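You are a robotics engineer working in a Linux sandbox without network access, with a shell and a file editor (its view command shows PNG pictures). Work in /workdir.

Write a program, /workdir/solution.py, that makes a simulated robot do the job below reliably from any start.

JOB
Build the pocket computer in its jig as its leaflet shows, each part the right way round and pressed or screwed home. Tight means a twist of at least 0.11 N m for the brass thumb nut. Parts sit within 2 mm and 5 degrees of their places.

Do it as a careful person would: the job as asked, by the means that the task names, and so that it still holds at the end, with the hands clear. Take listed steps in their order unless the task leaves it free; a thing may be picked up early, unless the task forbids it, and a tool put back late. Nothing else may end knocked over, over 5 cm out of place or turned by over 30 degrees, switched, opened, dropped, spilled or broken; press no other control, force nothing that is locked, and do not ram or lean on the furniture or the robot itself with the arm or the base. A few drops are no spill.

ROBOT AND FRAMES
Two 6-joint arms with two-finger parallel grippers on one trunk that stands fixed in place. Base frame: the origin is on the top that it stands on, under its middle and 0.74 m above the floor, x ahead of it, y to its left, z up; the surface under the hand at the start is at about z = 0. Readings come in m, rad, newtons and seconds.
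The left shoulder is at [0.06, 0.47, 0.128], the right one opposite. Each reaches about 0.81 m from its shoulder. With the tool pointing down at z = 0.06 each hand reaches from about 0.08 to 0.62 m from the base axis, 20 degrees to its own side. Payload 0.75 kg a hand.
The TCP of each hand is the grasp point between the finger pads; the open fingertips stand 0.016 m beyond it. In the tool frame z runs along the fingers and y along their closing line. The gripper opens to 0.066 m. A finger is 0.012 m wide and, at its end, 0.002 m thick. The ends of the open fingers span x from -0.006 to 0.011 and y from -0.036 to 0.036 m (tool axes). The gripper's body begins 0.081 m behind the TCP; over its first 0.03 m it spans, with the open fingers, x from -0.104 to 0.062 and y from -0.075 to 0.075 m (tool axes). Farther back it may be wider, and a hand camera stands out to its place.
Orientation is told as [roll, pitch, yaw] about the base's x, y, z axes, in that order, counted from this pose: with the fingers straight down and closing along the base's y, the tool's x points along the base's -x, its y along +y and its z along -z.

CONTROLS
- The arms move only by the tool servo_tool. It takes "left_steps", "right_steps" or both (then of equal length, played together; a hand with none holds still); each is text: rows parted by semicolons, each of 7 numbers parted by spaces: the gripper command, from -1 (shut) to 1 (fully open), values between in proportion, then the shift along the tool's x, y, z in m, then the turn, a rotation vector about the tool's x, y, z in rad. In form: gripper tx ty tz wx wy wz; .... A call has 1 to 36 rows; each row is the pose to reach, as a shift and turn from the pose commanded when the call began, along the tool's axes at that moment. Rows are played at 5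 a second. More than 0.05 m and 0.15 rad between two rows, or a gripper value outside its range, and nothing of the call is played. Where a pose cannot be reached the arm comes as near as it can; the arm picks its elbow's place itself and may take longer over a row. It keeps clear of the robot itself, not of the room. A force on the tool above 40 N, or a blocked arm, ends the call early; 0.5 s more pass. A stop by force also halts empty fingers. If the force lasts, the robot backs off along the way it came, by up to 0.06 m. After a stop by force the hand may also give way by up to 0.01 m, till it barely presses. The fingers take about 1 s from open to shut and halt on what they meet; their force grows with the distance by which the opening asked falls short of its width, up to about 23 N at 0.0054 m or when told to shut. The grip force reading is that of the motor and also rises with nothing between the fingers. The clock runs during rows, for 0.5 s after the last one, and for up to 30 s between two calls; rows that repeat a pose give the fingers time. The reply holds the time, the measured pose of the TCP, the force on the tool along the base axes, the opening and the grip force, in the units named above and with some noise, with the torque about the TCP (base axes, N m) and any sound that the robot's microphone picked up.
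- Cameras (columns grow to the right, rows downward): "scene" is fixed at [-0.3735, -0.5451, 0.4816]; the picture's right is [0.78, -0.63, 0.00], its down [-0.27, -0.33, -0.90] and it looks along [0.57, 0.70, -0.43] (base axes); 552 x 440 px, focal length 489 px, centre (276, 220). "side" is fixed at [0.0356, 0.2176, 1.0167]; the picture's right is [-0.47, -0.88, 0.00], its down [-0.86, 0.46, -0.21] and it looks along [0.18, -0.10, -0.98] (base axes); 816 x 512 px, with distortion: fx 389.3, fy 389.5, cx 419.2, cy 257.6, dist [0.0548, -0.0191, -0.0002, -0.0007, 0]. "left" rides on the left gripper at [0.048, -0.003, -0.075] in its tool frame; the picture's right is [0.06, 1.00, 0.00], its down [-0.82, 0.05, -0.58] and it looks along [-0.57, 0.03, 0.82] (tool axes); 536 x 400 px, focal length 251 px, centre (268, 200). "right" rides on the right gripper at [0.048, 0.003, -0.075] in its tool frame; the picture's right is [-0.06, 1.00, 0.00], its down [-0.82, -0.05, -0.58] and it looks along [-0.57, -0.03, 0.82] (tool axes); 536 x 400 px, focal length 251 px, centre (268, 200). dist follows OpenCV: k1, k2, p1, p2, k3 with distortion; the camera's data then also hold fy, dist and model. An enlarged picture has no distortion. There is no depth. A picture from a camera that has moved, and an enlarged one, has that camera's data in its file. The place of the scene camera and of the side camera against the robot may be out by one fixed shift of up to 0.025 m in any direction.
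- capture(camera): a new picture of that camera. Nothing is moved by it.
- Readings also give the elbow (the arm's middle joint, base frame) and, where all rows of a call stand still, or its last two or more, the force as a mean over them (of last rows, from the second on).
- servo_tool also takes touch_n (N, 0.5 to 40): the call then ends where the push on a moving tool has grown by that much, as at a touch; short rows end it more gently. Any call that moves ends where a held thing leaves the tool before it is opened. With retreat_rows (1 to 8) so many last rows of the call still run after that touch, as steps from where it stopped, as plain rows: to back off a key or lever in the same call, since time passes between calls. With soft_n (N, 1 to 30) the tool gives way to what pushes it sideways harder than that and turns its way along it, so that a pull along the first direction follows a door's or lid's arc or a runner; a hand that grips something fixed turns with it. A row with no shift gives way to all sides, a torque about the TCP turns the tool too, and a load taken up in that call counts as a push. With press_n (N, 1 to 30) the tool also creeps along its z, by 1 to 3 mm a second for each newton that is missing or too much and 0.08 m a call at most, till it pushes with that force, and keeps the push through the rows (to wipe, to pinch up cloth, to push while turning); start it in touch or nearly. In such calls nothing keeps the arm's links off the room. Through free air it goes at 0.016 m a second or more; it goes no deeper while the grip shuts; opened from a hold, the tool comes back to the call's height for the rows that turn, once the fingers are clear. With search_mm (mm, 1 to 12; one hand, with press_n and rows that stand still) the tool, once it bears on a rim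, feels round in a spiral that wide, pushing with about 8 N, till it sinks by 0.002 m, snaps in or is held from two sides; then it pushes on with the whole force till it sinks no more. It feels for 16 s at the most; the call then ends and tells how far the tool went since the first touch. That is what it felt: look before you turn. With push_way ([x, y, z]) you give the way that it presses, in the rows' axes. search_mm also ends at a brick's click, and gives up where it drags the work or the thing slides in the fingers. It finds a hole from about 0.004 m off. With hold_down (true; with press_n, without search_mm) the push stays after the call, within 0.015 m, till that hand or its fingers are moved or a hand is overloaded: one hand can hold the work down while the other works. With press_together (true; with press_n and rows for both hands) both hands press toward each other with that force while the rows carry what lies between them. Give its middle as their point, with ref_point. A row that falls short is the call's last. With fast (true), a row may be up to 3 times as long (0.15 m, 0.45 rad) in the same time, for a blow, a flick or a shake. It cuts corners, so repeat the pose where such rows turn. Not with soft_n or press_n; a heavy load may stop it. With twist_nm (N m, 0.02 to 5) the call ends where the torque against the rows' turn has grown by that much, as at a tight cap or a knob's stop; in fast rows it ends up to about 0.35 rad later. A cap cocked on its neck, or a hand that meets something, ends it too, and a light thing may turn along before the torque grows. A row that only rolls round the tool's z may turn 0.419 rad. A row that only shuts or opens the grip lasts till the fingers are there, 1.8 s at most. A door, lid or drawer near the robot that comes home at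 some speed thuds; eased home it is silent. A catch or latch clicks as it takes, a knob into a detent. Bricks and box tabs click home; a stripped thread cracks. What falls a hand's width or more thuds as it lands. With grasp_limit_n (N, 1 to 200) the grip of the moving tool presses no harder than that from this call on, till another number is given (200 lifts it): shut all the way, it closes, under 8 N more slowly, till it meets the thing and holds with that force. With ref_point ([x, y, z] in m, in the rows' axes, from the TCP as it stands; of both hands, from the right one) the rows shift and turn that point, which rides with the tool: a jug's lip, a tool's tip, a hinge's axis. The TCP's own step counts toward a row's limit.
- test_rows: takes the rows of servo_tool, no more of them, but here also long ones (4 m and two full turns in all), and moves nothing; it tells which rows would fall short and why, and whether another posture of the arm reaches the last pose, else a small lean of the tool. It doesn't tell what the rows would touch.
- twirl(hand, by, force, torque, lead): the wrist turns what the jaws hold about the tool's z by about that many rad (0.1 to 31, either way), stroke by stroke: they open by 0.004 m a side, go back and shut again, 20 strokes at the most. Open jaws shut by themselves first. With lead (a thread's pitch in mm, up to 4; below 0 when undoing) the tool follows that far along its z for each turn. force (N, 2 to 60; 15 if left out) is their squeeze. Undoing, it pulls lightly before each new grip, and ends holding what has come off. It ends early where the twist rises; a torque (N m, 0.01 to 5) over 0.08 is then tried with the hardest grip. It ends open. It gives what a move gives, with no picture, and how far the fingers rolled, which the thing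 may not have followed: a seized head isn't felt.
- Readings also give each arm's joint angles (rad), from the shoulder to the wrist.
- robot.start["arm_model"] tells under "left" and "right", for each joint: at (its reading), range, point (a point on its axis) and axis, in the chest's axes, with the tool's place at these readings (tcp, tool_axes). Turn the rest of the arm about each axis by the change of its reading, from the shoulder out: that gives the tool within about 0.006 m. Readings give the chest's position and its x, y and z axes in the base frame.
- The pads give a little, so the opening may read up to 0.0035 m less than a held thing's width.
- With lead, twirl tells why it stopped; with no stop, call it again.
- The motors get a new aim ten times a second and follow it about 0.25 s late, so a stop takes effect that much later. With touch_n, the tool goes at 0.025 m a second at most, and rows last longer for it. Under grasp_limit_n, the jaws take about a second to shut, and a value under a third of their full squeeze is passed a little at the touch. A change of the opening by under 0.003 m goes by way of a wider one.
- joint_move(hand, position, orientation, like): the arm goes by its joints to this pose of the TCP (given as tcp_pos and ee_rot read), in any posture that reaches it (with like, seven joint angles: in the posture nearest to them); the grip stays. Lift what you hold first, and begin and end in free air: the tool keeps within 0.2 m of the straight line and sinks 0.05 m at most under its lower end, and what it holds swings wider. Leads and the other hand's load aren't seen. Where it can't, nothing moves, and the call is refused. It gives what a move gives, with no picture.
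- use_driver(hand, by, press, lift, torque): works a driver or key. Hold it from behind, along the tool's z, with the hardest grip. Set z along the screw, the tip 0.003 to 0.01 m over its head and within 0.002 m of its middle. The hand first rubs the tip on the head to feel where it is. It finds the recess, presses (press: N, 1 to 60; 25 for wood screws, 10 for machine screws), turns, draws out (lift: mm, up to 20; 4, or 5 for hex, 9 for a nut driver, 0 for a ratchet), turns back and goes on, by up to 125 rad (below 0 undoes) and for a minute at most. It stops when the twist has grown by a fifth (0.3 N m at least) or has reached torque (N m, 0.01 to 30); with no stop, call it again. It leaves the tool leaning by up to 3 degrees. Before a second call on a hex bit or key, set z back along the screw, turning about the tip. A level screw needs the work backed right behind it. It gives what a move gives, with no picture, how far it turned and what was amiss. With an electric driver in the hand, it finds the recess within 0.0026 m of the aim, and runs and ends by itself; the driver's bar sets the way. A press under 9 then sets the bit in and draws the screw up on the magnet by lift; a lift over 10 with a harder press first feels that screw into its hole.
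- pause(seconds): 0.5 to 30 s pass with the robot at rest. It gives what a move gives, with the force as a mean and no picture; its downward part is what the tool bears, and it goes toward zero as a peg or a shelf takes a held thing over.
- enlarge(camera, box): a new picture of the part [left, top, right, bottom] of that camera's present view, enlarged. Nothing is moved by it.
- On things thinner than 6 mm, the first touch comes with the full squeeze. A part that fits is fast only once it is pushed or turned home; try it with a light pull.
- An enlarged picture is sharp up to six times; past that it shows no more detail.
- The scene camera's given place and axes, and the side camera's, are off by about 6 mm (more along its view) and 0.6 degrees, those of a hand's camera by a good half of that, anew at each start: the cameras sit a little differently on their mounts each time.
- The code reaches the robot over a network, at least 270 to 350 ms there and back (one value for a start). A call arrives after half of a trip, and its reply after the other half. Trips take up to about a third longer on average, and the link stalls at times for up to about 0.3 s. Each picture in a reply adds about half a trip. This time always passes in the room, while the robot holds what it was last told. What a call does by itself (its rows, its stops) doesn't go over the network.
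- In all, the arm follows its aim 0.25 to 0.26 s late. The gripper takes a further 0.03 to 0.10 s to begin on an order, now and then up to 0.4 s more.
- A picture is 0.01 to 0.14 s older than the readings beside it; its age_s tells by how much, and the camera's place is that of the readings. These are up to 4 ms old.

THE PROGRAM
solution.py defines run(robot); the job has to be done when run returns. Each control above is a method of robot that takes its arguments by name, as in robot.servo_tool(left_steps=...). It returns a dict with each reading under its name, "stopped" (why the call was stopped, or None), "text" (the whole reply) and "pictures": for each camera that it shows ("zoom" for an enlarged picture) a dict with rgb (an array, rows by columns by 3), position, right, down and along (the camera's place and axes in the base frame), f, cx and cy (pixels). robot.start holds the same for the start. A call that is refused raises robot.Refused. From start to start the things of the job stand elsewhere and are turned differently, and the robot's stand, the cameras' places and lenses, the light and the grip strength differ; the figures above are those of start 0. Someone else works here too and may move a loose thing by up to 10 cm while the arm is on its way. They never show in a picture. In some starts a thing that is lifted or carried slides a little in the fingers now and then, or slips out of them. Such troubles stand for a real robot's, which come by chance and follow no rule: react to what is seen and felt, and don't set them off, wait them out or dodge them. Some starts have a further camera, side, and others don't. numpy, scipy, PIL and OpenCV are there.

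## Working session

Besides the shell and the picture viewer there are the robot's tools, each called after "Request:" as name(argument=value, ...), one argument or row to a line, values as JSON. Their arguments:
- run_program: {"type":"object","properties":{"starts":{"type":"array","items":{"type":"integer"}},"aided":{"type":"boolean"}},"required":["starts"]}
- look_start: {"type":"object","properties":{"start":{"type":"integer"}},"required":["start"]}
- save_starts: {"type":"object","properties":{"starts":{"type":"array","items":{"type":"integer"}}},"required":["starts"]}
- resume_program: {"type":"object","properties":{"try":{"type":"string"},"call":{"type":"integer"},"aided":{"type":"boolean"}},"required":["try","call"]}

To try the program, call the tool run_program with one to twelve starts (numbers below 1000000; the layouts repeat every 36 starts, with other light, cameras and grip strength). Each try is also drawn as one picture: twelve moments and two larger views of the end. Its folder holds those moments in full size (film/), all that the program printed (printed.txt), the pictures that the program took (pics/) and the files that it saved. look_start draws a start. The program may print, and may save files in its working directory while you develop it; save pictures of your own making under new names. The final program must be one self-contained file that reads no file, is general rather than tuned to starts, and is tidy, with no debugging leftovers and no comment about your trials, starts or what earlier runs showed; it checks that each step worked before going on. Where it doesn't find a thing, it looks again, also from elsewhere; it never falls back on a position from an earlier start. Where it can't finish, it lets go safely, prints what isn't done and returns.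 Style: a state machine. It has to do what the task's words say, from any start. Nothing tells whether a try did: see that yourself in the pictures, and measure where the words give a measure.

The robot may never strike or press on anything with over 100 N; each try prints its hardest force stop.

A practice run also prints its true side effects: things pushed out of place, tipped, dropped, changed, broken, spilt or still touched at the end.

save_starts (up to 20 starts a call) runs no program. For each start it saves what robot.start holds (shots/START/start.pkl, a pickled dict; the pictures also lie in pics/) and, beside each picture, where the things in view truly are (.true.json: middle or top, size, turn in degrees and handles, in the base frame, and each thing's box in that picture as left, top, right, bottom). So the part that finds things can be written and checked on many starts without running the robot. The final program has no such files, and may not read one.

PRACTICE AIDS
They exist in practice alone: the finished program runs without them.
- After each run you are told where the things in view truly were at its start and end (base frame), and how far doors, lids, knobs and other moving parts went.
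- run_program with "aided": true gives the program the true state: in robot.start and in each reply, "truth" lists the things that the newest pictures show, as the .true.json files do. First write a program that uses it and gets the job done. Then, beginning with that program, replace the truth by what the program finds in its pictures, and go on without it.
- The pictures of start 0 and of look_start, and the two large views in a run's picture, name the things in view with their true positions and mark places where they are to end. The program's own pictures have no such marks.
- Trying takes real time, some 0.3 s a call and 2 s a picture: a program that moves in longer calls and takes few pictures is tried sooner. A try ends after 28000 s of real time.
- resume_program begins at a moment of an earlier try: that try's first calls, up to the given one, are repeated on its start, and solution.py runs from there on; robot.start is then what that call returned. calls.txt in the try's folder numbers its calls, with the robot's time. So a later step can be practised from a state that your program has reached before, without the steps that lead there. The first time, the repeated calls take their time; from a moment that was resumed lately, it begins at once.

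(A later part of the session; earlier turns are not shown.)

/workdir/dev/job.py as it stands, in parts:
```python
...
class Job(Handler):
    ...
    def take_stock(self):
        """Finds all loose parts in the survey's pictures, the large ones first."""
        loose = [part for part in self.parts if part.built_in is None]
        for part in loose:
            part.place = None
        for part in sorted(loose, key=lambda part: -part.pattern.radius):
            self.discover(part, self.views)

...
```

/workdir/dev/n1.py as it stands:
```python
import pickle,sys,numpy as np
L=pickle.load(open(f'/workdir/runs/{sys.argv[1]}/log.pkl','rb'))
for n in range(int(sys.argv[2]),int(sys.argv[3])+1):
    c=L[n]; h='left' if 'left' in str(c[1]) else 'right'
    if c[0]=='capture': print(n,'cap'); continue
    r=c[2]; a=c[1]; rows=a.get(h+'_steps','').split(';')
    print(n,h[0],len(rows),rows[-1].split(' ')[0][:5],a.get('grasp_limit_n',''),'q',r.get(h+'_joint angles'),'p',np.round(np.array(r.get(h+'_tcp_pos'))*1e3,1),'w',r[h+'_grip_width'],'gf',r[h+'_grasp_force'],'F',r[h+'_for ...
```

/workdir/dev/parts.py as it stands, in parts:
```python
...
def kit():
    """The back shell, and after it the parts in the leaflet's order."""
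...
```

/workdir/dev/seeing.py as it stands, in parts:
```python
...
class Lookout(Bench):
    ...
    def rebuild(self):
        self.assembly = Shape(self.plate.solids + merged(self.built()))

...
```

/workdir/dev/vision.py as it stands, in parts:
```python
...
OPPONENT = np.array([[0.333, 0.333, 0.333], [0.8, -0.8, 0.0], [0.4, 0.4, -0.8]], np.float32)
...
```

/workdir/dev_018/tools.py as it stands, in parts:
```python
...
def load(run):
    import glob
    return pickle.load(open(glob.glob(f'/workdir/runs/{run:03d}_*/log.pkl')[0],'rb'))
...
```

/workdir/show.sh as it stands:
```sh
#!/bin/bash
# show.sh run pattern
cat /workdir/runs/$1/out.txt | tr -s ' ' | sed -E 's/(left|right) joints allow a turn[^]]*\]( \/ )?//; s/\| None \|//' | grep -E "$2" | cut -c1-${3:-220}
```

```bash
cd /workdir/dev; cat > d9.py <<'EOF'
from tools import *
from harness import *
import seeing; log=[]; seeing.note=lambda *a: log.append(a)
def loadck(d,n=None):
    n=n or min(int(os.path.basename(f)[:-4]) for f in glob.glob(d+'/ck/[0-9]*.pkl'))
    _,st,B=pickle.load(open(f'{d}/ck/{n}.pkl','rb')); B.views=pickle.load(open(B.views,'rb'))
    for v in B.views: v.rgb=v.rgb.astype(np.float32); v.image=v.rgb@OPPONENT.T; v.close_ups=[]
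    return B
if __name__=='__main__':
  for d in sorted(sum([glob.glob('/workdir/runs/'+g) for g in sys.argv[1:]],[])):
    B=loadck(d); old=[p.place for p in B.parts]; B.shell,*B.parts=kit(); B.rebuild(); log.clear(); B.take_stock()
    sc={}
    for l in log: sc.setdefault(l[1].split()[-1],[]).append(round(l[2].score,2))
    print(os.path.basename(d),[('-' if p.place is None else round(min(norm(p.place[:2,3]-o[:2,3]) for o in old if o is not None)/MM)) for p in B.parts],sc['speaker'],sc['nut'],sc['module'],flush=True)
EOF
(timeout 570 python d9.py '020_*' > /tmp/a.txt 2>&1 &  timeout 570 python d9.py '019_*' > /tmp/b.txt 2>&1; wait); cat /tmp/a.txt /tmp/b.txt; cd ..; ./show.sh 020_start32 'discover|SETBACK' 150 | head -20
```

```text
020_start10 [0, 0, 0, 0, 0, 0, 0, 1, 1, 0, 0] [np.float64(0.98)] [np.float64(0.95), np.float64(0.95)] [np.float64(0.9)]
020_start11 [0, 0, 0, 0, 0, 0, 0, 0, 0, 0, 0] [np.float64(0.99)] [np.float64(0.93), np.float64(0.93)] [np.float64(0.92)]
020_start18 [0, 0, 0, 0, 0, 0, 0, 4, 0, 0, 0] [np.float64(1.0)] [np.float64(0.94), np.float64(0.91)] [np.float64(0.93)]
020_start3 [1, 0, 0, 0, 0, 0, 0, 0, 1, 0, 0] [np.float64(0.98)] [np.float64(0.93), np.float64(0.91)] [np.float64(0.92)]
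020_start31 [0, 0, 0, 0, 0, 0, 0, 0, 0, 0, 0] [np.float64(0.99)] [np.float64(0.95), np.float64(0.92)] [np.float64(0.97)]
020_start32 [0, '-', 0, 0, 0, 0, 0, 1, 0, 0, 0] [np.float64(0.99)] [np.float64(0.96), np.float64(0.95)] [np.float64(0.36)]
020_start5 [0, 0, 0, 2, 0, 0, 0, 3, 1, 0, 0] [np.float64(0.98)] [np.float64(0.91), np.float64(0.9)] [np.float64(0.93)]
020_start6 [0, 0, 0, 0, 0, 0, 0, 1, 0, 0, 0] [np.float64(0.97)] [np.float64(0.94), np.float64(0.85)] [np.float64(0.63)]
019_start11 [0, 0, 0, 0, 0, 0, 0, 0, 0, 0, 0] [np.float64(0.98)] [np.float64(0.96), np.float64(0.93)] [np.float64(0.92)]
019_start14 [0, 0, 0, 0, 0, 0, 0, 1, 0, 0, 0] [np.float64(0.98)] [np.float64(0.94), np.float64(0.87)] [np.float64(0.89)]
019_start21 [0, 1, 0, 2, 0, 0, 0, 2, 1, 0, 0] [np.float64(0.96)] [np.float64(0.94), np.float64(0.92)] [np.float64(0.9)]
019_start29 [0, 0, 0, 0, 0, 0, 0, 0, 1, 0, 0] [np.float64(0.99)] [np.float64(0.95), np.float64(0.92)] [np.float64(0.94)]
019_start5 [0, 0, 0, 3, 0, 0, 0, 1, 2, 0, 0] [np.float64(0.98)] [np.float64(0.94), np.float64(0.92)] [np.float64(0.93)]
019_start7 [0, 0, 0, 0, 0, 0, 0, 0, 1, 0, 0] [np.float64(0.99)] [np.float64(0.94), np.float64(0.92)] [np.float64(0.95)]
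019_start8 [0, 0, 0, 0, 0, 0, 0, 0, 1, 0, 0] [np.float64(0.99)] [np.float64(0.94), np.float64(0.94)] [np.float64(0.9)]
019_start9 [0, 0, 0, 2, 0, 0, 0, 1, 0, 0, 0] [np.float64(0.99)] [np.float64(0.95), np.float64(0.88)] [np.float64(0.96)]
#52 discover middle frame [0.99 s1.00 n362 l0.97 v0.65 f1.0] [156.01 219.11 -1.14] o001
#52 discover screen unit [0.96 s0.98 n177 l0.94 v1.00 f1.0] [345.04 205.84 -1.37] o002
#52 discover keyboard unit [0.97 s1.00 n144 l0.95 v1.00 f1.0] [ 448.14 -264.32 -0.27] o003
#52 discover main board [0.75 s0.98 n55 l0.57 v0.80 f1.0] [ 99.23 -152.85 -0.81] o004
#52 discover processor module [0.36 s0.41 n34 l0.38 v0.99 f0.0] [ 80.94 -333.69 1.13] o005
#52 discover lithium cell [0.93 s0.94 n34 l0.92 v1.00 f1.0] [353.46 -80.71 0.92] o006
#52 discover lithium cell [0.95 s1.00 n36 l0.90 v1.00 f1.0] [463.34 85.32 -4.18] o007
#52 discover copper heat sink [0.97 s0.98 n59 l0.95 v1.00 f1.0] [146.46 -35.69 0.01] o008
#52 discover round speaker [1.00 s1.00 n25 l0.99 v1.00 f1.0] [ 271.01 -271.33 -0.44] o009
#52 discover brass thumb nut [0.94 s1.00 n14 l0.88 v1.00 f1.0] [ 319.29 -223.57 0.09] o010
#52 discover brass thumb nut [0.89 s0.93 n14 l0.85 v1.00 f1.0] [ 214.1 -350.03 -0.08] o011
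#138 discover middle frame [0.98 s0.98 n466 l0.97 v0.85 f1.0] [155.53 218.11 -0.18] o031
#138 discover screen unit [0.97 s1.00 n223 l0.95 v0.76 f1.0] [343.44 203.36 -2.59] o032
#138 discover keyboard unit [0.96 s0.99 n174 l0.93 v1.00 f1.0] [ 449. -263.75 -1.23] o033
#138 discover processor module [0.66 s0.68 n121 l0.71 v1.00 f0.4] [ 96.57 -360.19 -0.47] o034
#138 discover lithium cell [0.95 s0.97 n37 l0.92 v1.00 f1.0] [354.17 -81.04 -0.01] o035
#138 discover lithium cell [0.92 s0.88 n43 l0.95 v1.00 f1.0] [460.53 84.27 -1.26] o036
#138 discover copper heat sink [0.94 s0.98 n104 l0.90 v1.00 f1.0] [142.68 -35.98 0.17] o037
#138 discover round speaker [1.00 s1.00 n30 l1.00 v1.00 f1.0] [ 270.56 -271.11 -0.39] o038
#138 discover brass thumb nut [0.86 s0.86 n22 l0.85 v1.00 f1.0] [ 214.04 -350.36 -0.26] o039
```

Request:
run_program(
  starts=[12,15,17,19,20,22,23,24,25,26],
  aided=true,
)

```text
start 12: the program ran to its end; ended at 1202 s after 666 calls; force stops 0; side effects: none; picture: runs/021_start12/film.png
truly, at the start (base frame, m): main board middle [0.079, -0.225, 0.005], turned -163.0 degrees; round speaker middle [0.421, -0.395, 0.006], turned 162.0 degrees; middle frame middle [0.226, 0.235, 0.012], turned -145.0 degrees; processor module middle [0.456, -0.277, 0.004], turned 180.0 degrees; copper heat sink middle [0.274, -0.121, 0.005], turned 155.0 degrees; lithium cell middle [0.103, -0.009, 0.009], turned -16.0 degrees; lithium cell middle [0.422, -0.052, 0.009], turned 2.0 degrees; brass thumb nut middle [0.305, -0.179, 0.006], turned 162.0 degrees; brass thumb nut middle [0.066, -0.055, 0.006], turned -101.0 degrees; screen unit middle [0.387, 0.241, 0.006], turned -86.0 degrees; keyboard unit middle [0.373, -0.195, 0.006], turned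 -89.0 degrees; back shell middle [0.245, 0.0, 0.023], turned -90.0 degrees; pocket computer leaflet middle [0.572, 0.026, 0.133], turned -92.0 degrees; yellow banana plug middle [0.241, -0.458, 0.006], turned -1.0 degrees; black banana plug middle [0.305, -0.483, 0.006], turned -1.0 degrees; red banana plug middle [0.175, -0.438, 0.006], turned -1.0 degrees
truly, at the end (base frame, m): main board middle [0.275, 0.0, 0.018], turned -90.0 degrees; round speaker middle [0.272, -0.03, 0.021], turned -108.0 degrees; middle frame middle [0.245, 0.0, 0.02], turned -90.0 degrees; processor module middle [0.272, 0.028, 0.019], turned -90.0 degrees; copper heat sink middle [0.272, 0.028, 0.026], turned -90.0 degrees; lithium cell middle [0.212, -0.028, 0.02], turned -90.0 degrees; lithium cell middle [0.212, 0.028, 0.02], turned -90.0 degrees; brass thumb nut middle [0.245, 0.062, 0.037], turned -41.0 degrees; brass thumb nut middle [0.245, -0.048, 0.037], turned 137.0 degrees; screen unit middle [0.281, 0.0, 0.034], turned -91.0 degrees; keyboard unit middle [0.209, 0.0, 0.034], turned -90.0 degrees; yellow banana plug middle [0.241, -0.458, 0.006], turned -1.0 degrees; red banana plug middle [0.175, -0.438, 0.006], turned -1.0 degrees; black banana plug middle [0.305, -0.483, 0.006], turned -1.0 degrees; scorched board middle [0.25, 0.605, 0.008], turned -97.0 degrees; green banana plug middle [0.274, -0.628, 0.006], turned -1.0 degrees
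All parts are built in.
Not sure: a brass thumb nut slips in the fingers before it is felt to be tight.

start 15: the program ran to its end; ended at 1316 s after 713 calls; force stops 0; side effects: none; picture: runs/021_start15/film.png
truly, at the start (base frame, m): main board middle [0.082, -0.275, 0.005], turned -119.0 degrees; round speaker middle [0.186, -0.358, 0.006], turned 158.0 degrees; middle frame middle [0.14, 0.269, 0.012], turned -24.0 degrees; processor module middle [0.205, -0.192, 0.004], turned 42.0 degrees; copper heat sink middle [0.322, -0.306, 0.005], turned 29.0 degrees; lithium cell middle [0.128, -0.035, 0.009], turned 149.0 degrees; lithium cell middle [0.367, -0.104, 0.011], turned 114.0 degrees; brass thumb nut middle [0.448, -0.144, 0.006], turned 52.0 degrees; brass thumb nut middle [0.193, -0.311, 0.006], turned -20.0 degrees; screen unit middle [0.396, 0.189, 0.006], turned -98.0 degrees; keyboard unit middle [0.44, -0.335, 0.006], turned 179.0 degrees; black banana plug middle [0.305, -0.483, 0.006], turned -1.0 degrees; yellow banana plug middle [0.241, -0.458, 0.006], turned -1.0 degrees; red banana plug middle [0.175, -0.438, 0.006], turned -1.0 degrees; scorched board middle [0.25, 0.605, 0.008], turned -97.0 degrees; dock leaflet middle [0.449, 0.745, 0.133], turned -90.0 degrees
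truly, at the end (base frame, m): main board middle [0.275, 0.001, 0.018], turned -90.0 degrees; round speaker middle [0.272, -0.029, 0.021], turned 128.0 degrees; middle frame middle [0.245, 0.0, 0.02], turned -90.0 degrees; processor module middle [0.272, 0.029, 0.019], turned -90.0 degrees; copper heat sink middle [0.272, 0.029, 0.026], turned -90.0 degrees; lithium cell middle [0.212, -0.028, 0.02], turned -90.0 degrees; lithium cell middle [0.212, 0.028, 0.02], turned -90.0 degrees; brass thumb nut middle [0.245, -0.048, 0.037], turned -87.0 degrees; brass thumb nut middle [0.245, 0.062, 0.037], turned -144.0 degrees; screen unit middle [0.281, 0.0, 0.034], turned -90.0 degrees; keyboard unit middle [0.209, 0.0, 0.034], turned -90.0 degrees; yellow banana plug middle [0.241, -0.458, 0.006], turned -1.0 degrees; red banana plug middle [0.175, -0.438, 0.006], turned -1.0 degrees; black banana plug middle [0.305, -0.483, 0.006], turned -1.0 degrees; scorched board middle [0.25, 0.605, 0.008], turned -97.0 degrees; green banana plug middle [0.274, -0.628, 0.006], turned -1.0 degrees
All parts are built in.

start 17: the program ran to its end; ended at 1298 s after 706 calls; force stops 0; side effects: none; picture: runs/021_start17/film.png
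truly, at the start (base frame, m): main board middle [0.002, -0.146, 0.005], turned -59.0 degrees; round speaker middle [0.17, -0.285, 0.006], turned 16.0 degrees; middle frame middle [0.115, 0.27, 0.012], turned -134.0 degrees; processor module middle [0.112, -0.203, 0.004], turned -42.0 degrees; copper heat sink middle [0.176, -0.135, 0.005], turned 29.0 degrees; lithium cell middle [0.373, -0.05, 0.013], turned -76.0 degrees; lithium cell middle [0.289, 0.186, 0.009], turned -131.0 degrees; brass thumb nut middle [0.299, -0.363, 0.006], turned 22.0 degrees; brass thumb nut middle [0.182, -0.198, 0.006], turned 62.0 degrees; screen unit middle [0.384, 0.213, 0.006], turned -92.0 degrees; keyboard unit middle [0.381, -0.19, 0.006], turned -91.0 degrees; back shell middle [0.245, 0.0, 0.023], turned -90.0 degrees; pocket computer leaflet middle [0.562, 0.058, 0.133], turned -90.0 degrees; yellow banana plug middle [0.241, -0.458, 0.006], turned -1.0 degrees; red banana plug middle [0.175, -0.438, 0.006], turned -1.0 degrees; black banana plug middle [0.305, -0.483, 0.006], turned -1.0 degrees
truly, at the end (base frame, m): main board middle [0.275, 0.0, 0.018], turned -90.0 degrees; round speaker middle [0.272, -0.03, 0.021], turned -79.0 degrees; middle frame middle [0.245, 0.0, 0.02], turned -90.0 degrees; processor module middle [0.272, 0.028, 0.019], turned -90.0 degrees; copper heat sink middle [0.272, 0.028, 0.026], turned -90.0 degrees; lithium cell middle [0.212, 0.028, 0.021], turned -90.0 degrees; lithium cell middle [0.212, -0.028, 0.021], turned -91.0 degrees; brass thumb nut middle [0.245, -0.048, 0.037], turned -100.0 degrees; brass thumb nut middle [0.245, 0.062, 0.037], turned -67.0 degrees; screen unit middle [0.281, 0.0, 0.034], turned -90.0 degrees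; keyboard unit middle [0.209, 0.0, 0.034], turned -91.0 degrees; yellow banana plug middle [0.241, -0.458, 0.006], turned -1.0 degrees; red banana plug middle [0.175, -0.438, 0.006], turned -1.0 degrees; black banana plug middle [0.305, -0.483, 0.006], turned -1.0 degrees; scorched board middle [0.25, 0.605, 0.008], turned -97.0 degrees; green banana plug middle [0.274, -0.628, 0.006], turned -1.0 degrees
All parts are built in.

start 19: the program ran to its end; ended at 1121 s after 625 calls; force stops 0; side effects: none; picture: runs/021_start19/film.png
truly, at the start (base frame, m): main board middle [0.185, -0.183, 0.005], turned -30.0 degrees; round speaker middle [0.14, -0.27, 0.006], turned -40.0 degrees; middle frame middle [0.205, 0.302, 0.012], turned 75.0 degrees; processor module middle [0.109, 0.112, 0.004], turned -55.0 degrees; copper heat sink middle [0.003, -0.221, 0.005], turned -47.0 degrees; lithium cell middle [0.431, 0.046, 0.009], turned 153.0 degrees; lithium cell middle [0.436, -0.031, 0.009], turned -90.0 degrees; brass thumb nut middle [0.274, -0.241, 0.006], turned 126.0 degrees; brass thumb nut middle [0.45, -0.218, 0.006], turned 152.0 degrees; screen unit middle [0.396, 0.242, 0.006], turned 97.0 degrees; keyboard unit middle [0.367, -0.207, 0.006], turned -85.0 degrees; back shell middle [0.245, 0.0, 0.023], turned -90.0 degrees; pocket computer leaflet middle [0.582, -0.027, 0.133], turned -92.0 degrees; yellow banana plug middle [0.241, -0.458, 0.006], turned -1.0 degrees; black banana plug middle [0.305, -0.483, 0.006], turned -1.0 degrees; red banana plug middle [0.175, -0.438, 0.006], turned -1.0 degrees
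truly, at the end (base frame, m): main board middle [0.275, 0.0, 0.018], turned -90.0 degrees; round speaker middle [0.272, -0.029, 0.021], turned -130.0 degrees; middle frame middle [0.244, 0.001, 0.02], turned -90.0 degrees; processor module middle [0.272, 0.028, 0.019], turned -90.0 degrees; copper heat sink middle [0.272, 0.028, 0.026], turned -180.0 degrees; lithium cell middle [0.212, -0.028, 0.02], turned -90.0 degrees; lithium cell middle [0.212, 0.028, 0.021], turned -90.0 degrees; brass thumb nut middle [0.245, 0.062, 0.037], turned 1.0 degrees; brass thumb nut middle [0.245, -0.048, 0.037], turned -138.0 degrees; screen unit middle [0.28, 0.001, 0.034], turned -90.0 degrees; keyboard unit middle [0.208, 0.001, 0.034], turned -90.0 degrees; yellow banana plug middle [0.241, -0.458, 0.006], turned -1.0 degrees; red banana plug middle [0.175, -0.438, 0.006], turned -1.0 degrees; black banana plug middle [0.305, -0.483, 0.006], turned -1.0 degrees; scorched board middle [0.25, 0.605, 0.008], turned -97.0 degrees; green banana plug middle [0.274, -0.628, 0.006], turned -1.0 degrees
All parts are built in.

start 20: the program ran to its end; ended at 1233 s after 703 calls; force stops 0; side effects: none; picture: runs/021_start20/film.png
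truly, at the start (base frame, m): main board middle [0.136, -0.165, 0.005], turned -14.0 degrees; round speaker middle [0.134, -0.285, 0.006], turned -32.0 degrees; middle frame middle [0.143, 0.239, 0.012], turned 140.0 degrees; processor module middle [0.309, 0.119, 0.004], turned 138.0 degrees; copper heat sink middle [0.231, -0.212, 0.005], turned -158.0 degrees; lithium cell middle [0.437, -0.07, 0.009], turned -140.0 degrees; lithium cell middle [0.385, -0.242, 0.009], turned -111.0 degrees; brass thumb nut middle [0.227, -0.303, 0.006], turned -100.0 degrees; brass thumb nut middle [0.179, -0.274, 0.006], turned -46.0 degrees; screen unit middle [0.376, 0.253, 0.006], turned -83.0 degrees; keyboard unit middle [0.297, -0.205, 0.006], turned -90.0 degrees; back shell middle [0.245, 0.0, 0.023], turned -90.0 degrees; black banana plug middle [0.305, -0.483, 0.006], turned -1.0 degrees; pocket computer leaflet middle [0.562, -0.067, 0.133], turned -87.0 degrees; yellow banana plug middle [0.241, -0.458, 0.006], turned -1.0 degrees; red banana plug middle [0.175, -0.438, 0.006], turned -1.0 degrees
truly, at the end (base frame, m): main board middle [0.275, 0.0, 0.018], turned -90.0 degrees; round speaker middle [0.272, -0.03, 0.021], turned -124.0 degrees; middle frame middle [0.246, 0.0, 0.02], turned -90.0 degrees; processor module middle [0.272, 0.028, 0.019], turned -90.0 degrees; copper heat sink middle [0.272, 0.028, 0.026], turned 90.0 degrees; lithium cell middle [0.212, -0.028, 0.02], turned -90.0 degrees; lithium cell middle [0.212, 0.028, 0.02], turned -90.0 degrees; brass thumb nut middle [0.245, 0.062, 0.037], turned 141.0 degrees; brass thumb nut middle [0.245, -0.048, 0.037], turned -170.0 degrees; screen unit middle [0.282, 0.0, 0.034], turned -90.0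 degrees; keyboard unit middle [0.209, 0.0, 0.034], turned -90.0 degrees; yellow banana plug middle [0.241, -0.458, 0.006], turned -1.0 degrees; red banana plug middle [0.175, -0.438, 0.006], turned -1.0 degrees; black banana plug middle [0.305, -0.483, 0.006], turned -1.0 degrees; scorched board middle [0.25, 0.605, 0.008], turned -97.0 degrees; green banana plug middle [0.274, -0.628, 0.006], turned -1.0 degrees
All parts are built in.

start 22: the program ran to its end; ended at 1279 s after 695 calls; force stops 0; side effects: none; picture: runs/021_start22/film.png
truly, at the start (base frame, m): main board middle [0.298, -0.155, 0.005], turned 4.0 degrees; round speaker middle [0.118, -0.105, 0.006], turned 17.0 degrees; middle frame middle [0.214, 0.241, 0.012], turned 18.0 degrees; processor module middle [0.496, -0.237, 0.004], turned 136.0 degrees; copper heat sink middle [0.049, -0.102, 0.005], turned -161.0 degrees; lithium cell middle [0.234, -0.255, 0.009], turned -1.0 degrees; lithium cell middle [0.402, -0.179, 0.009], turned 99.0 degrees; brass thumb nut middle [0.101, -0.238, 0.006], turned -37.0 degrees; brass thumb nut middle [0.196, -0.145, 0.006], turned -124.0 degrees; screen unit middle [0.386, 0.203, 0.006], turned 99.0 degrees; keyboard unit middle [0.388, -0.362, 0.006], turned 6.0 degrees; back shell middle [0.245, 0.0, 0.023], turned -90.0 degrees; pocket computer leaflet middle [0.565, 0.081, 0.133], turned -86.0 degrees; black banana plug middle [0.305, -0.483, 0.006], turned -1.0 degrees; yellow banana plug middle [0.241, -0.458, 0.006], turned -1.0 degrees; red banana plug middle [0.175, -0.438, 0.006], turned -1.0 degrees
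truly, at the end (base frame, m): main board middle [0.275, 0.001, 0.018], turned -90.0 degrees; round speaker middle [0.272, -0.03, 0.021], turned -73.0 degrees; middle frame middle [0.244, 0.001, 0.02], turned -90.0 degrees; processor module middle [0.272, 0.029, 0.019], turned -90.0 degrees; copper heat sink middle [0.272, 0.029, 0.026], turned -180.0 degrees; lithium cell middle [0.212, -0.027, 0.02], turned -90.0 degrees; lithium cell middle [0.212, 0.029, 0.021], turned -90.0 degrees; brass thumb nut middle [0.245, -0.047, 0.037], turned -154.0 degrees; brass thumb nut middle [0.245, 0.063, 0.037], turned 56.0 degrees; screen unit middle [0.281, 0.001, 0.034], turned -90.0 degrees; keyboard unit middle [0.208, 0.001, 0.034], turned -90.0 degrees; yellow banana plug middle [0.241, -0.458, 0.006], turned -1.0 degrees; red banana plug middle [0.175, -0.438, 0.006], turned -1.0 degrees; black banana plug middle [0.305, -0.483, 0.006], turned -1.0 degrees; scorched board middle [0.25, 0.605, 0.008], turned -97.0 degrees; green banana plug middle [0.274, -0.628, 0.006], turned -1.0 degrees
All parts are built in.

start 23: the program ran to its end; ended at 1219 s after 694 calls; force stops 0; side effects: none; picture: runs/021_start23/film.png
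truly, at the start (base frame, m): main board middle [0.123, -0.188, 0.005], turned -19.0 degrees; round speaker middle [0.098, -0.102, 0.006], turned 80.0 degrees; middle frame middle [0.167, 0.211, 0.012], turned 139.0 degrees; processor module middle [0.1, -0.274, 0.004], turned 34.0 degrees; copper heat sink middle [0.273, -0.303, 0.005], turned 57.0 degrees; lithium cell middle [0.134, 0.013, 0.009], turned 105.0 degrees; lithium cell middle [0.375, -0.04, 0.013], turned -90.0 degrees; brass thumb nut middle [0.425, -0.098, 0.006], turned 16.0 degrees; brass thumb nut middle [0.176, -0.331, 0.006], turned -86.0 degrees; screen unit middle [0.38, 0.201, 0.006], turned 83.0 degrees; keyboard unit middle [0.372, -0.201, 0.006], turned -158.0 degrees; scorched board middle [0.25, 0.605, 0.008], turned -97.0 degrees; dock leaflet middle [0.448, 0.745, 0.133], turned -90.0 degrees; black banana plug middle [0.305, -0.483, 0.006], turned -1.0 degrees; yellow banana plug middle [0.241, -0.458, 0.006], turned -1.0 degrees; red banana plug middle [0.175, -0.438, 0.006], turned -1.0 degrees
truly, at the end (base frame, m): main board middle [0.275, 0.0, 0.018], turned -90.0 degrees; round speaker middle [0.273, -0.03, 0.021], turned -9.0 degrees; middle frame middle [0.244, 0.0, 0.02], turned -90.0 degrees; processor module middle [0.272, 0.028, 0.019], turned -90.0 degrees; copper heat sink middle [0.272, 0.028, 0.026], turned -90.0 degrees; lithium cell middle [0.212, 0.028, 0.02], turned -90.0 degrees; lithium cell middle [0.212, -0.028, 0.021], turned -90.0 degrees; brass thumb nut middle [0.245, 0.062, 0.037], turned -153.0 degrees; brass thumb nut middle [0.245, -0.048, 0.037], turned 139.0 degrees; screen unit middle [0.281, 0.0, 0.034], turned -90.0 degrees; keyboard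 unit middle [0.208, 0.0, 0.034], turned -90.0 degrees; yellow banana plug middle [0.241, -0.458, 0.006], turned -1.0 degrees; red banana plug middle [0.175, -0.438, 0.006], turned -1.0 degrees; black banana plug middle [0.305, -0.483, 0.006], turned -1.0 degrees; scorched board middle [0.25, 0.605, 0.008], turned -97.0 degrees; green banana plug middle [0.274, -0.628, 0.006], turned -1.0 degrees
All parts are built in.

start 24: the program ran to its end; ended at 1243 s after 660 calls; force stops 0; side effects: none; picture: runs/021_start24/film.png
truly, at the start (base frame, m): main board middle [0.099, -0.151, 0.005], turned -159.0 degrees; round speaker middle [0.148, -0.29, 0.006], turned -81.0 degrees; middle frame middle [0.15, 0.275, 0.012], turned 96.0 degrees; processor module middle [0.234, -0.312, 0.004], turned 30.0 degrees; copper heat sink middle [0.378, -0.345, 0.005], turned 173.0 degrees; lithium cell middle [0.412, 0.0, 0.011], turned 32.0 degrees; lithium cell middle [0.281, -0.168, 0.009], turned 146.0 degrees; brass thumb nut middle [0.421, -0.08, 0.006], turned 140.0 degrees; brass thumb nut middle [0.294, -0.334, 0.006], turned -4.0 degrees; screen unit middle [0.43, 0.3, 0.006], turned 31.0 degrees; keyboard unit middle [0.388, -0.203, 0.006], turned -112.0 degrees; yellow banana plug middle [0.241, -0.458, 0.006], turned -1.0 degrees; red banana plug middle [0.175, -0.438, 0.006], turned -1.0 degrees; black banana plug middle [0.305, -0.483, 0.006], turned -1.0 degrees; scorched board middle [0.25, 0.605, 0.008], turned -97.0 degrees; dock leaflet middle [0.448, 0.745, 0.133], turned -90.0 degrees
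truly, at the end (base frame, m): main board middle [0.275, 0.0, 0.018], turned -90.0 degrees; round speaker middle [0.272, -0.03, 0.021], turned -171.0 degrees; middle frame middle [0.245, -0.001, 0.02], turned -90.0 degrees; processor module middle [0.272, 0.028, 0.019], turned -90.0 degrees; copper heat sink middle [0.272, 0.028, 0.026], turned 0.0 degrees; lithium cell middle [0.212, -0.028, 0.021], turned -90.0 degrees; lithium cell middle [0.212, 0.028, 0.021], turned -89.0 degrees; brass thumb nut middle [0.245, -0.048, 0.037], turned -26.0 degrees; brass thumb nut middle [0.245, 0.062, 0.037], turned -122.0 degrees; screen unit middle [0.281, 0.0, 0.034], turned -90.0 degrees; keyboard unit middle [0.208, -0.001, 0.034], turned -90.0 degrees; yellow banana plug middle [0.241, -0.458, 0.006], turned -1.0 degrees; red banana plug middle [0.175, -0.438, 0.006], turned -1.0 degrees; black banana plug middle [0.305, -0.483, 0.006], turned -1.0 degrees; scorched board middle [0.25, 0.605, 0.008], turned -97.0 degrees; green banana plug middle [0.274, -0.628, 0.006], turned -1.0 degrees
All parts are built in.

start 25: the program ran to its end; ended at 1288 s after 681 calls; force stops 0; side effects: none; picture: runs/021_start25/film.png
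truly, at the start (base frame, m): main board middle [0.24, -0.349, 0.005], turned 32.0 degrees; round speaker middle [0.403, -0.144, 0.006], turned -46.0 degrees; middle frame middle [0.188, 0.309, 0.012], turned -156.0 degrees; processor module middle [0.327, -0.179, 0.004], turned -74.0 degrees; copper heat sink middle [0.138, -0.319, 0.005], turned 93.0 degrees; lithium cell middle [0.151, 0.143, 0.009], turned 177.0 degrees; lithium cell middle [0.266, -0.24, 0.009], turned 83.0 degrees; brass thumb nut middle [0.417, -0.101, 0.006], turned 6.0 degrees; brass thumb nut middle [0.123, -0.167, 0.006], turned 174.0 degrees; screen unit middle [0.34, 0.228, 0.006], turned 96.0 degrees; keyboard unit middle [0.375, -0.313, 0.006], turned -91.0 degrees; black banana plug middle [0.305, -0.483, 0.006], turned -1.0 degrees; yellow banana plug middle [0.241, -0.458, 0.006], turned -1.0 degrees; red banana plug middle [0.175, -0.438, 0.006], turned -1.0 degrees; scorched board middle [0.25, 0.605, 0.008], turned -97.0 degrees; dock leaflet middle [0.449, 0.745, 0.133], turned -90.0 degrees
truly, at the end (base frame, m): main board middle [0.275, 0.0, 0.018], turned -90.0 degrees; round speaker middle [0.272, -0.03, 0.021], turned -137.0 degrees; middle frame middle [0.244, 0.0, 0.02], turned -90.0 degrees; processor module middle [0.272, 0.028, 0.019], turned -91.0 degrees; copper heat sink middle [0.272, 0.028, 0.026], turned -91.0 degrees; lithium cell middle [0.212, 0.028, 0.02], turned -90.0 degrees; lithium cell middle [0.212, -0.028, 0.02], turned -90.0 degrees; brass thumb nut middle [0.245, 0.062, 0.037], turned -160.0 degrees; brass thumb nut middle [0.167, -0.168, 0.007], turned 6.0 degrees; screen unit middle [0.34, 0.228, 0.006], turned 96.0 degrees; keyboard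 unit middle [0.375, -0.313, 0.006], turned -91.0 degrees; yellow banana plug middle [0.241, -0.458, 0.006], turned -1.0 degrees; red banana plug middle [0.175, -0.438, 0.006], turned -1.0 degrees; black banana plug middle [0.305, -0.483, 0.006], turned -1.0 degrees; scorched board middle [0.25, 0.605, 0.008], turned -97.0 degrees; green banana plug middle [0.274, -0.628, 0.006], turned -1.0 degrees
Not done: brass thumb nut, screen unit, keyboard unit (the brass thumb nut is not where it was).

start 26: the program ran to its end; ended at 1303 s after 699 calls; force stops 0; side effects: none; picture: runs/021_start26/film.png
truly, at the start (base frame, m): main board middle [0.195, -0.168, 0.005], turned -160.0 degrees; round speaker middle [0.441, -0.099, 0.006], turned 48.0 degrees; middle frame middle [0.192, 0.247, 0.012], turned 119.0 degrees; processor module middle [0.246, -0.324, 0.004], turned -90.0 degrees; copper heat sink middle [0.147, -0.02, 0.005], turned 90.0 degrees; lithium cell middle [0.368, -0.211, 0.009], turned 79.0 degrees; lithium cell middle [0.329, -0.142, 0.009], turned -104.0 degrees; brass thumb nut middle [0.116, -0.305, 0.006], turned 108.0 degrees; brass thumb nut middle [0.092, -0.07, 0.006], turned 165.0 degrees; screen unit middle [0.379, 0.253, 0.006], turned 105.0 degrees; keyboard unit middle [0.349, -0.339, 0.006], turned 50.0 degrees; back shell middle [0.245, 0.0, 0.023], turned -90.0 degrees; pocket computer leaflet middle [0.585, -0.042, 0.133], turned -90.0 degrees; yellow banana plug middle [0.241, -0.458, 0.006], turned -1.0 degrees; black banana plug middle [0.305, -0.483, 0.006], turned -1.0 degrees; red banana plug middle [0.175, -0.438, 0.006], turned -1.0 degrees
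truly, at the end (base frame, m): main board middle [0.275, 0.0, 0.018], turned -90.0 degrees; round speaker middle [0.273, -0.03, 0.021], turned -86.0 degrees; middle frame middle [0.245, 0.0, 0.02], turned -90.0 degrees; processor module middle [0.272, 0.028, 0.019], turned -90.0 degrees; copper heat sink middle [0.272, 0.028, 0.026], turned 0.0 degrees; lithium cell middle [0.212, 0.028, 0.021], turned -89.0 degrees; lithium cell middle [0.212, -0.028, 0.02], turned -89.0 degrees; brass thumb nut middle [0.245, -0.048, 0.037], turned -122.0 degrees; brass thumb nut middle [0.245, 0.062, 0.037], turned 3.0 degrees; screen unit middle [0.281, 0.0, 0.034], turned -90.0 degrees; keyboard unit middle [0.208, 0.0, 0.034], turned -90.0 degrees; yellow banana plug middle [0.241, -0.458, 0.006], turned -1.0 degrees; red banana plug middle [0.175, -0.438, 0.006], turned -1.0 degrees; black banana plug middle [0.305, -0.483, 0.006], turned -1.0 degrees; scorched board middle [0.25, 0.605, 0.008], turned -97.0 degrees; green banana plug middle [0.274, -0.628, 0.006], turned -1.0 degrees
All parts are built in.
```

```bash
cd /workdir; for s in 12 15 17 19 20 22 23 24 25 26; do echo == $s; ./show.sh 021_start$s 'SETBACK|PECK|pop|MOVED|thud|crack' 150; done
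```

```text
== 12
#59 SETBACK the main board is not where it was 
#193 PECK failed [0. 0.] [-0.56 -1.11] 
== 15
#57 SETBACK the main board is not where it was 
#507 SETBACK the fingers did not come down beside the brass thumb nut 
== 17
#665 SETBACK stopped in row 10 (right hand): the held thing left the tool; the commanded pose is now the measured one 
== 19
== 20
#199 MOVED [-0.62 0.03 1.3 -0. 4.89 -0.49] 
#265 MOVED [ 1.91 -0.08 2.43 -0. -0.8 0.1 ] 
#287 SETBACK stopped in row 6 (left hand): the held thing left the tool; the commanded pose is now the measured one 
#310 SETBACK stopped in row 18 (left hand): the held thing left the tool; the commanded pose is now the measured one 
#347 PECK failed [0. 0.] [-0.54 1.08] 
== 22
#613 SETBACK stopped in row 9 (left hand): the held thing left the tool; the commanded pose is now the measured one 
== 23
#57 SETBACK the main board is not where it was 
#327 PECK failed [0. 0.] [-0.92 -0.38] 
== 24
#274 MOVED [ 1.5 -0.42 2.57 0. -3.36 0.31] 
== 25
#460 SETBACK the fingers did not close on the brass thumb nut 
#524 SETBACK the brass thumb nut is not where it was 
#536 SETBACK the brass thumb nut is not where it was 
#548 SETBACK the brass thumb nut is not where it was 
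#564 SETBACK the brass thumb nut is not where it was 
#576 SETBACK the brass thumb nut is not where it was 
#639 SETBACK the brass thumb nut is not where it was 
#676 SETBACK the brass thumb nut is not where it was 
== 26
#343 PECK failed [0. 0.] [ 0.78 -1.09] 
#604 SETBACK stopped in row 23 (left hand): the held thing left the tool; the commanded pose is now the measured one 
#660 SETBACK stopped in row 7 (right hand): the held thing left the tool; the commanded pose is now the measured one 
```

```bash
cd /workdir; ./show.sh 021_start12 'stroke|INSPECT brass|SCREW' 200
```

```text
#349 STATE State.SCREW brass thumb nut 
#362 stroke False F[-0. 2. 0.] Mz 0.15 w13.5 
#372 stroke False F[ 1. -2. -0.] Mz 0.09 w13.3 
#380 stroke False F[-1. 2. 0.] Mz 0.12 w13.5 
#389 stroke False F[-1. 4. -0.] Mz 0.15 w13.7 
#398 stroke False F[-0. 2. 0.] Mz 0.16 w13.3 
#406 stroke False F[-0. 2. -0.] Mz 0.12 w13.5 
#412 stroke True F[ 0. -0. -0.] Mz 0.12 w12.7 
#420 stroke stopped True -1.24 F[-2. 2. 1.] Mz -0.25 w5.0 stopped in row 11 (left hand): the torque grew by the amount asked; the commanded pose is now the measured one 
#431 stroke stopped True -1.81 F[ 1. -2. -1.] Mz -0.06 w0.0 stopped in row 6 (left hand): the held thing left the tool; the commanded pose is now the measured one 
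#443 stroke stopped True -1.87 F[-0. 1. 0.] Mz -0.11 w10.3 stopped in row 6 (left hand): the torque grew by the amount asked; the commanded pose is now the measured one 
#456 stroke stopped True -1.76 F[-2. 0. -0.] Mz -0.15 w0.0 stopped in row 7 (left hand): the torque grew by the amount asked; the commanded pose is now the measured one 
#468 stroke stopped True -1.69 F[ 2. -3. 2.] Mz -0.17 w10.5 stopped in row 7 (left hand): the torque grew by the amount asked; the commanded pose is now the measured one 
#474 STATE State.INSPECT brass thumb nut 
#475 INSPECT brass thumb nut [0.95 s0.98 n41 l0.92 v1.00 f1.0] [-0.33 -0.08 0.38 0.04 0. -0. ] 0 o178
#519 STATE State.SCREW brass thumb nut 
#534 stroke False F[-1. -2. 0.] Mz 0.16 w13.9 
#540 stroke False F[-0. -1. -0.] Mz 0.13 w14.4 
#549 stroke False F[1. 1. 0.] Mz 0.15 w13.7 
#557 stroke False F[ 0. -0. -0.] Mz 0.11 w13.8 
#565 stroke False F[ 0. -1. 0.] Mz 0.13 w14.3 
#573 stroke False F[1. 1. 0.] Mz 0.14 w14.3 
#579 stroke True F[-0. -2. 0.] Mz 0.1 w12.7 
#589 stroke stopped True -1.70 F[1. 3. 1.] Mz -0.22 w12.7 stopped in row 7 (right hand): the torque grew by the amount asked; the commanded pose is now the measured one 
#602 stroke stopped True -2.40 F[1. 2. 1.] Mz -0.15 w12.9 stopped in row 3 (right hand): the torque grew by the amount asked; the commanded pose is now the measured one 
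#608 STATE State.INSPECT brass thumb nut 
#609 INSPECT brass thumb nut [0.97 s1.00 n49 l0.94 v1.00 f1.0] [-0.14 0.36 0.21 -0.05 -0.04 -0. ] 0 o211
```

```bash
cd /workdir; sed -i "s/if c\[0\]=='capture'/if c[0] in('capture','enlarge')/" dev/n1.py; ./show.sh 021_start12 '^#(40[7-9]|4[1-6][0-9]) ' 130 | grep -v jig; python dev/n1.py 021_start12 410 432
```

```text
#408 straddle [1.47 0.62 0.63] 
#410 straddle [0.45 0.21 0.86] 
#412 stroke True F[ 0. -0. -0.] Mz 0.12 w12.7 
#414 straddle [1.74 1.24 0.78] 
#415 straddle [-0.14 0.59 0.67] 
#417 straddle [-1.77 -1.2 0.96] 
#418 straddle [ 0.02 -0.89 1.05] 
#420 stroke stopped True -1.24 F[-2. 2. 1.] Mz -0.25 w5.0 stopped in row 11 (left hand): the torque grew by the amount asked; the 
#424 straddle [-6.95 2.46 8.74] 
#425 straddle [ 0.44 -0.67 10.47] 
#426 straddle [ 0.22 -1.01 0.75] 
#428 straddle [-2.21 -1.38 0.47] 
#429 straddle [-0.63 0.23 0.6 ] 
#431 stroke stopped True -1.81 F[ 1. -2. -1.] Mz -0.06 w0.0 stopped in row 6 (left hand): the held thing left the tool; the comman
#435 straddle [-7.62 -1.94 8.39] 
#436 straddle [-0.46 -0.27 10.4 ] 
#437 straddle [-0.05 -0.51 0.2 ] 
#439 straddle [-1.31 -2.03 0.64] 
#440 straddle [ 1.08 1.29 -0.58] 
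#441 straddle [-0.08 -0.8 -0.13] 
#443 stroke stopped True -1.87 F[-0. 1. 0.] Mz -0.11 w10.3 stopped in row 6 (left hand): the torque grew by the amount asked; the 
#447 straddle [-4.58 -0.66 7.28] 
#449 straddle [ 0.81 -1.25 10.85] 
#450 straddle [ 0.08 -0.5 0.72] 
#452 straddle [-0.81 -2.38 0.97] 
#453 straddle [1.02 1.06 0.65] 
#454 straddle [-0.23 -0.38 0.68] 
#456 stroke stopped True -1.76 F[-2. 0. -0.] Mz -0.15 w0.0 stopped in row 7 (left hand): the torque grew by the amount asked; the 
#460 straddle [-5.36 -0.94 8.59] 
#461 straddle [ 1.31 -1.2 10.93] 
#462 straddle [ 0.18 -0.08 -0.52] 
#464 straddle [-1.1 -1.09 -0.31] 
#465 straddle [1.58 0.71 0.56] 
#466 straddle [-0.3 -0.65 -0.44] 
#468 stroke stopped True -1.69 F[ 2. -3. 2.] Mz -0.17 w10.5 stopped in row 7 (left hand): the torque grew by the amount asked; the
410 cap
411 l 2 -1.00 200 q [1.119, 0.41, 0.0, 1.592, 0.038, 1.164, 2.697] p [246.8  69.7  54.4] w 0.0132 gf 33.0 F [-0.9, 1.7, 0.0] 
412 l 35 -1.00  q [1.117, 0.41, 0.0, 1.593, 0.038, 1.162, -2.688] p [246.8  69.9  54.1] w 0.0127 gf 32.8 F [-0.4, -1.1, -0.6] 
413 l 3 -1.00  q [1.117, 0.41, 0.0, 1.593, 0.038, 1.162, -2.688] p [246.9  69.9  54.1] w 0.0127 gf 33.8 F [-0.8, 1.5, 0.3] 
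414 l 2 -0.24  q [1.117, 0.41, 0.0, 1.593, 0.038, 1.162, -2.688] p [246.9  69.9  54.1] w 0.0248 gf 0.1 F [0.1, 0.7, -0.8] 
415 l 4 -0.24  q [1.119, 0.41, 0.0, 1.593, 0.047, 1.164, -2.691] p [245.2  69.2  54.1] w 0.0248 gf 0.1 F [-1.2, 3.6, -1.9] 
416 l 18 -0.24  q [1.119, 0.41, 0.0, 1.592, 0.051, 1.164, 2.693] p [244.8  68.5  54.2] w 0.0248 gf 0.0 F [0.0, 0.2, -0.1] 
417 cap
418 l 4 -0.24  q [1.119, 0.41, 0.0, 1.592, 0.052, 1.161, 2.691] p [245.3  68.   54.3] w 0.0248 gf 0.0 F [-0.1, -1.6, 0.0] 
419 l 2 -1.00 200 q [1.115, 0.41, 0.0, 1.592, 0.049, 1.157, 2.691] p [247.   68.   54.2] w 0.0127 gf 32.4 F [1.7, -2.6, -0.2] 
420 l 35 -1.00  q [1.127, 0.41, 0.0, 1.592, 0.059, 1.182, 1.239] p [237.9  69.4  54.7] w 0.005 gf 33.2 F [-1.7, 2.4, 0.8] stopped in row 11 (left hand): the torque grew by the amount
421 l 2 -0.24  q [1.126, 0.41, 0.0, 1.592, 0.061, 1.169, 1.244] p [239.4  67.4  54.2] w 0.0248 gf 0.0 F [2.1, -3.7, 1.1] 
422 l 2 -0.24  q [1.126, 0.41, 0.0, 1.593, 0.061, 1.169, 1.244] p [239.5  67.5  54.1] w 0.0248 gf 0.0 F [1.4, -3.5, -0.1] 
423 l 3 -0.24  q [1.124, 0.401, 0.0, 1.581, 0.061, 1.211, 1.244] p [238.3  70.8  61.8] w 0.0248 gf 0.1 F [-0.2, -0.8, -4.7] 
424 l 1   q [1.124, 0.401, 0.0, 1.58, 0.061, 1.213, 1.244] p [238.4  70.8  62.2] w 0.0248 gf 0.2 F [-0.9, 1.8, -0.7] 
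425 l 4 -0.24  q [1.117, 0.398, 0.0, 1.578, 0.051, 1.187, 1.241] p [245.6  68.2  63.7] w 0.0248 gf 0.0 F [2.3, -4.1, -1.1] 
426 l 4 -0.24  q [1.117, 0.412, 0.0, 1.592, 0.052, 1.159, 1.241] p [245.5  67.9  54. ] w 0.0248 gf 0.1 F [0.6, -1.2, 0.5] 
427 l 7 -0.24  q [1.117, 0.412, 0.0, 1.592, 0.052, 1.162, 2.697] p [245.1  68.4  54. ] w 0.0248 gf 0.1 F [-0.8, 1.8, -1.1] 
428 cap
429 l 4 -0.24  q [1.115, 0.412, 0.0, 1.59, 0.052, 1.168, 2.697] p [245.5  69.   54.2] w 0.0248 gf 0.1 F [-0.4, 1.4, -1.0] 
430 l 2 -1.00 200 q [1.115, 0.412, 0.0, 1.59, 0.051, 1.161, 2.697] p [246.6  68.4  54.1] w 0.0127 gf 33.3 F [1.4, -2.8, 0.2] 
431 l 35 -1.00  q [1.129, 0.412, 0.0, 1.588, 0.061, 1.155, 1.81] p [240.1  63.1  55.1] w 0.0 gf 25.7 F [1.3, -1.8, -0.6] stopped in row 6 (left hand): the held thing left the tool; 
432 l 2 -0.24  q [1.129, 0.412, 0.0, 1.588, 0.059, 1.162, 1.819] p [239.7  64.2  55.2] w 0.025 gf 0.0 F [-1.0, 4.0, -1.2] 
```

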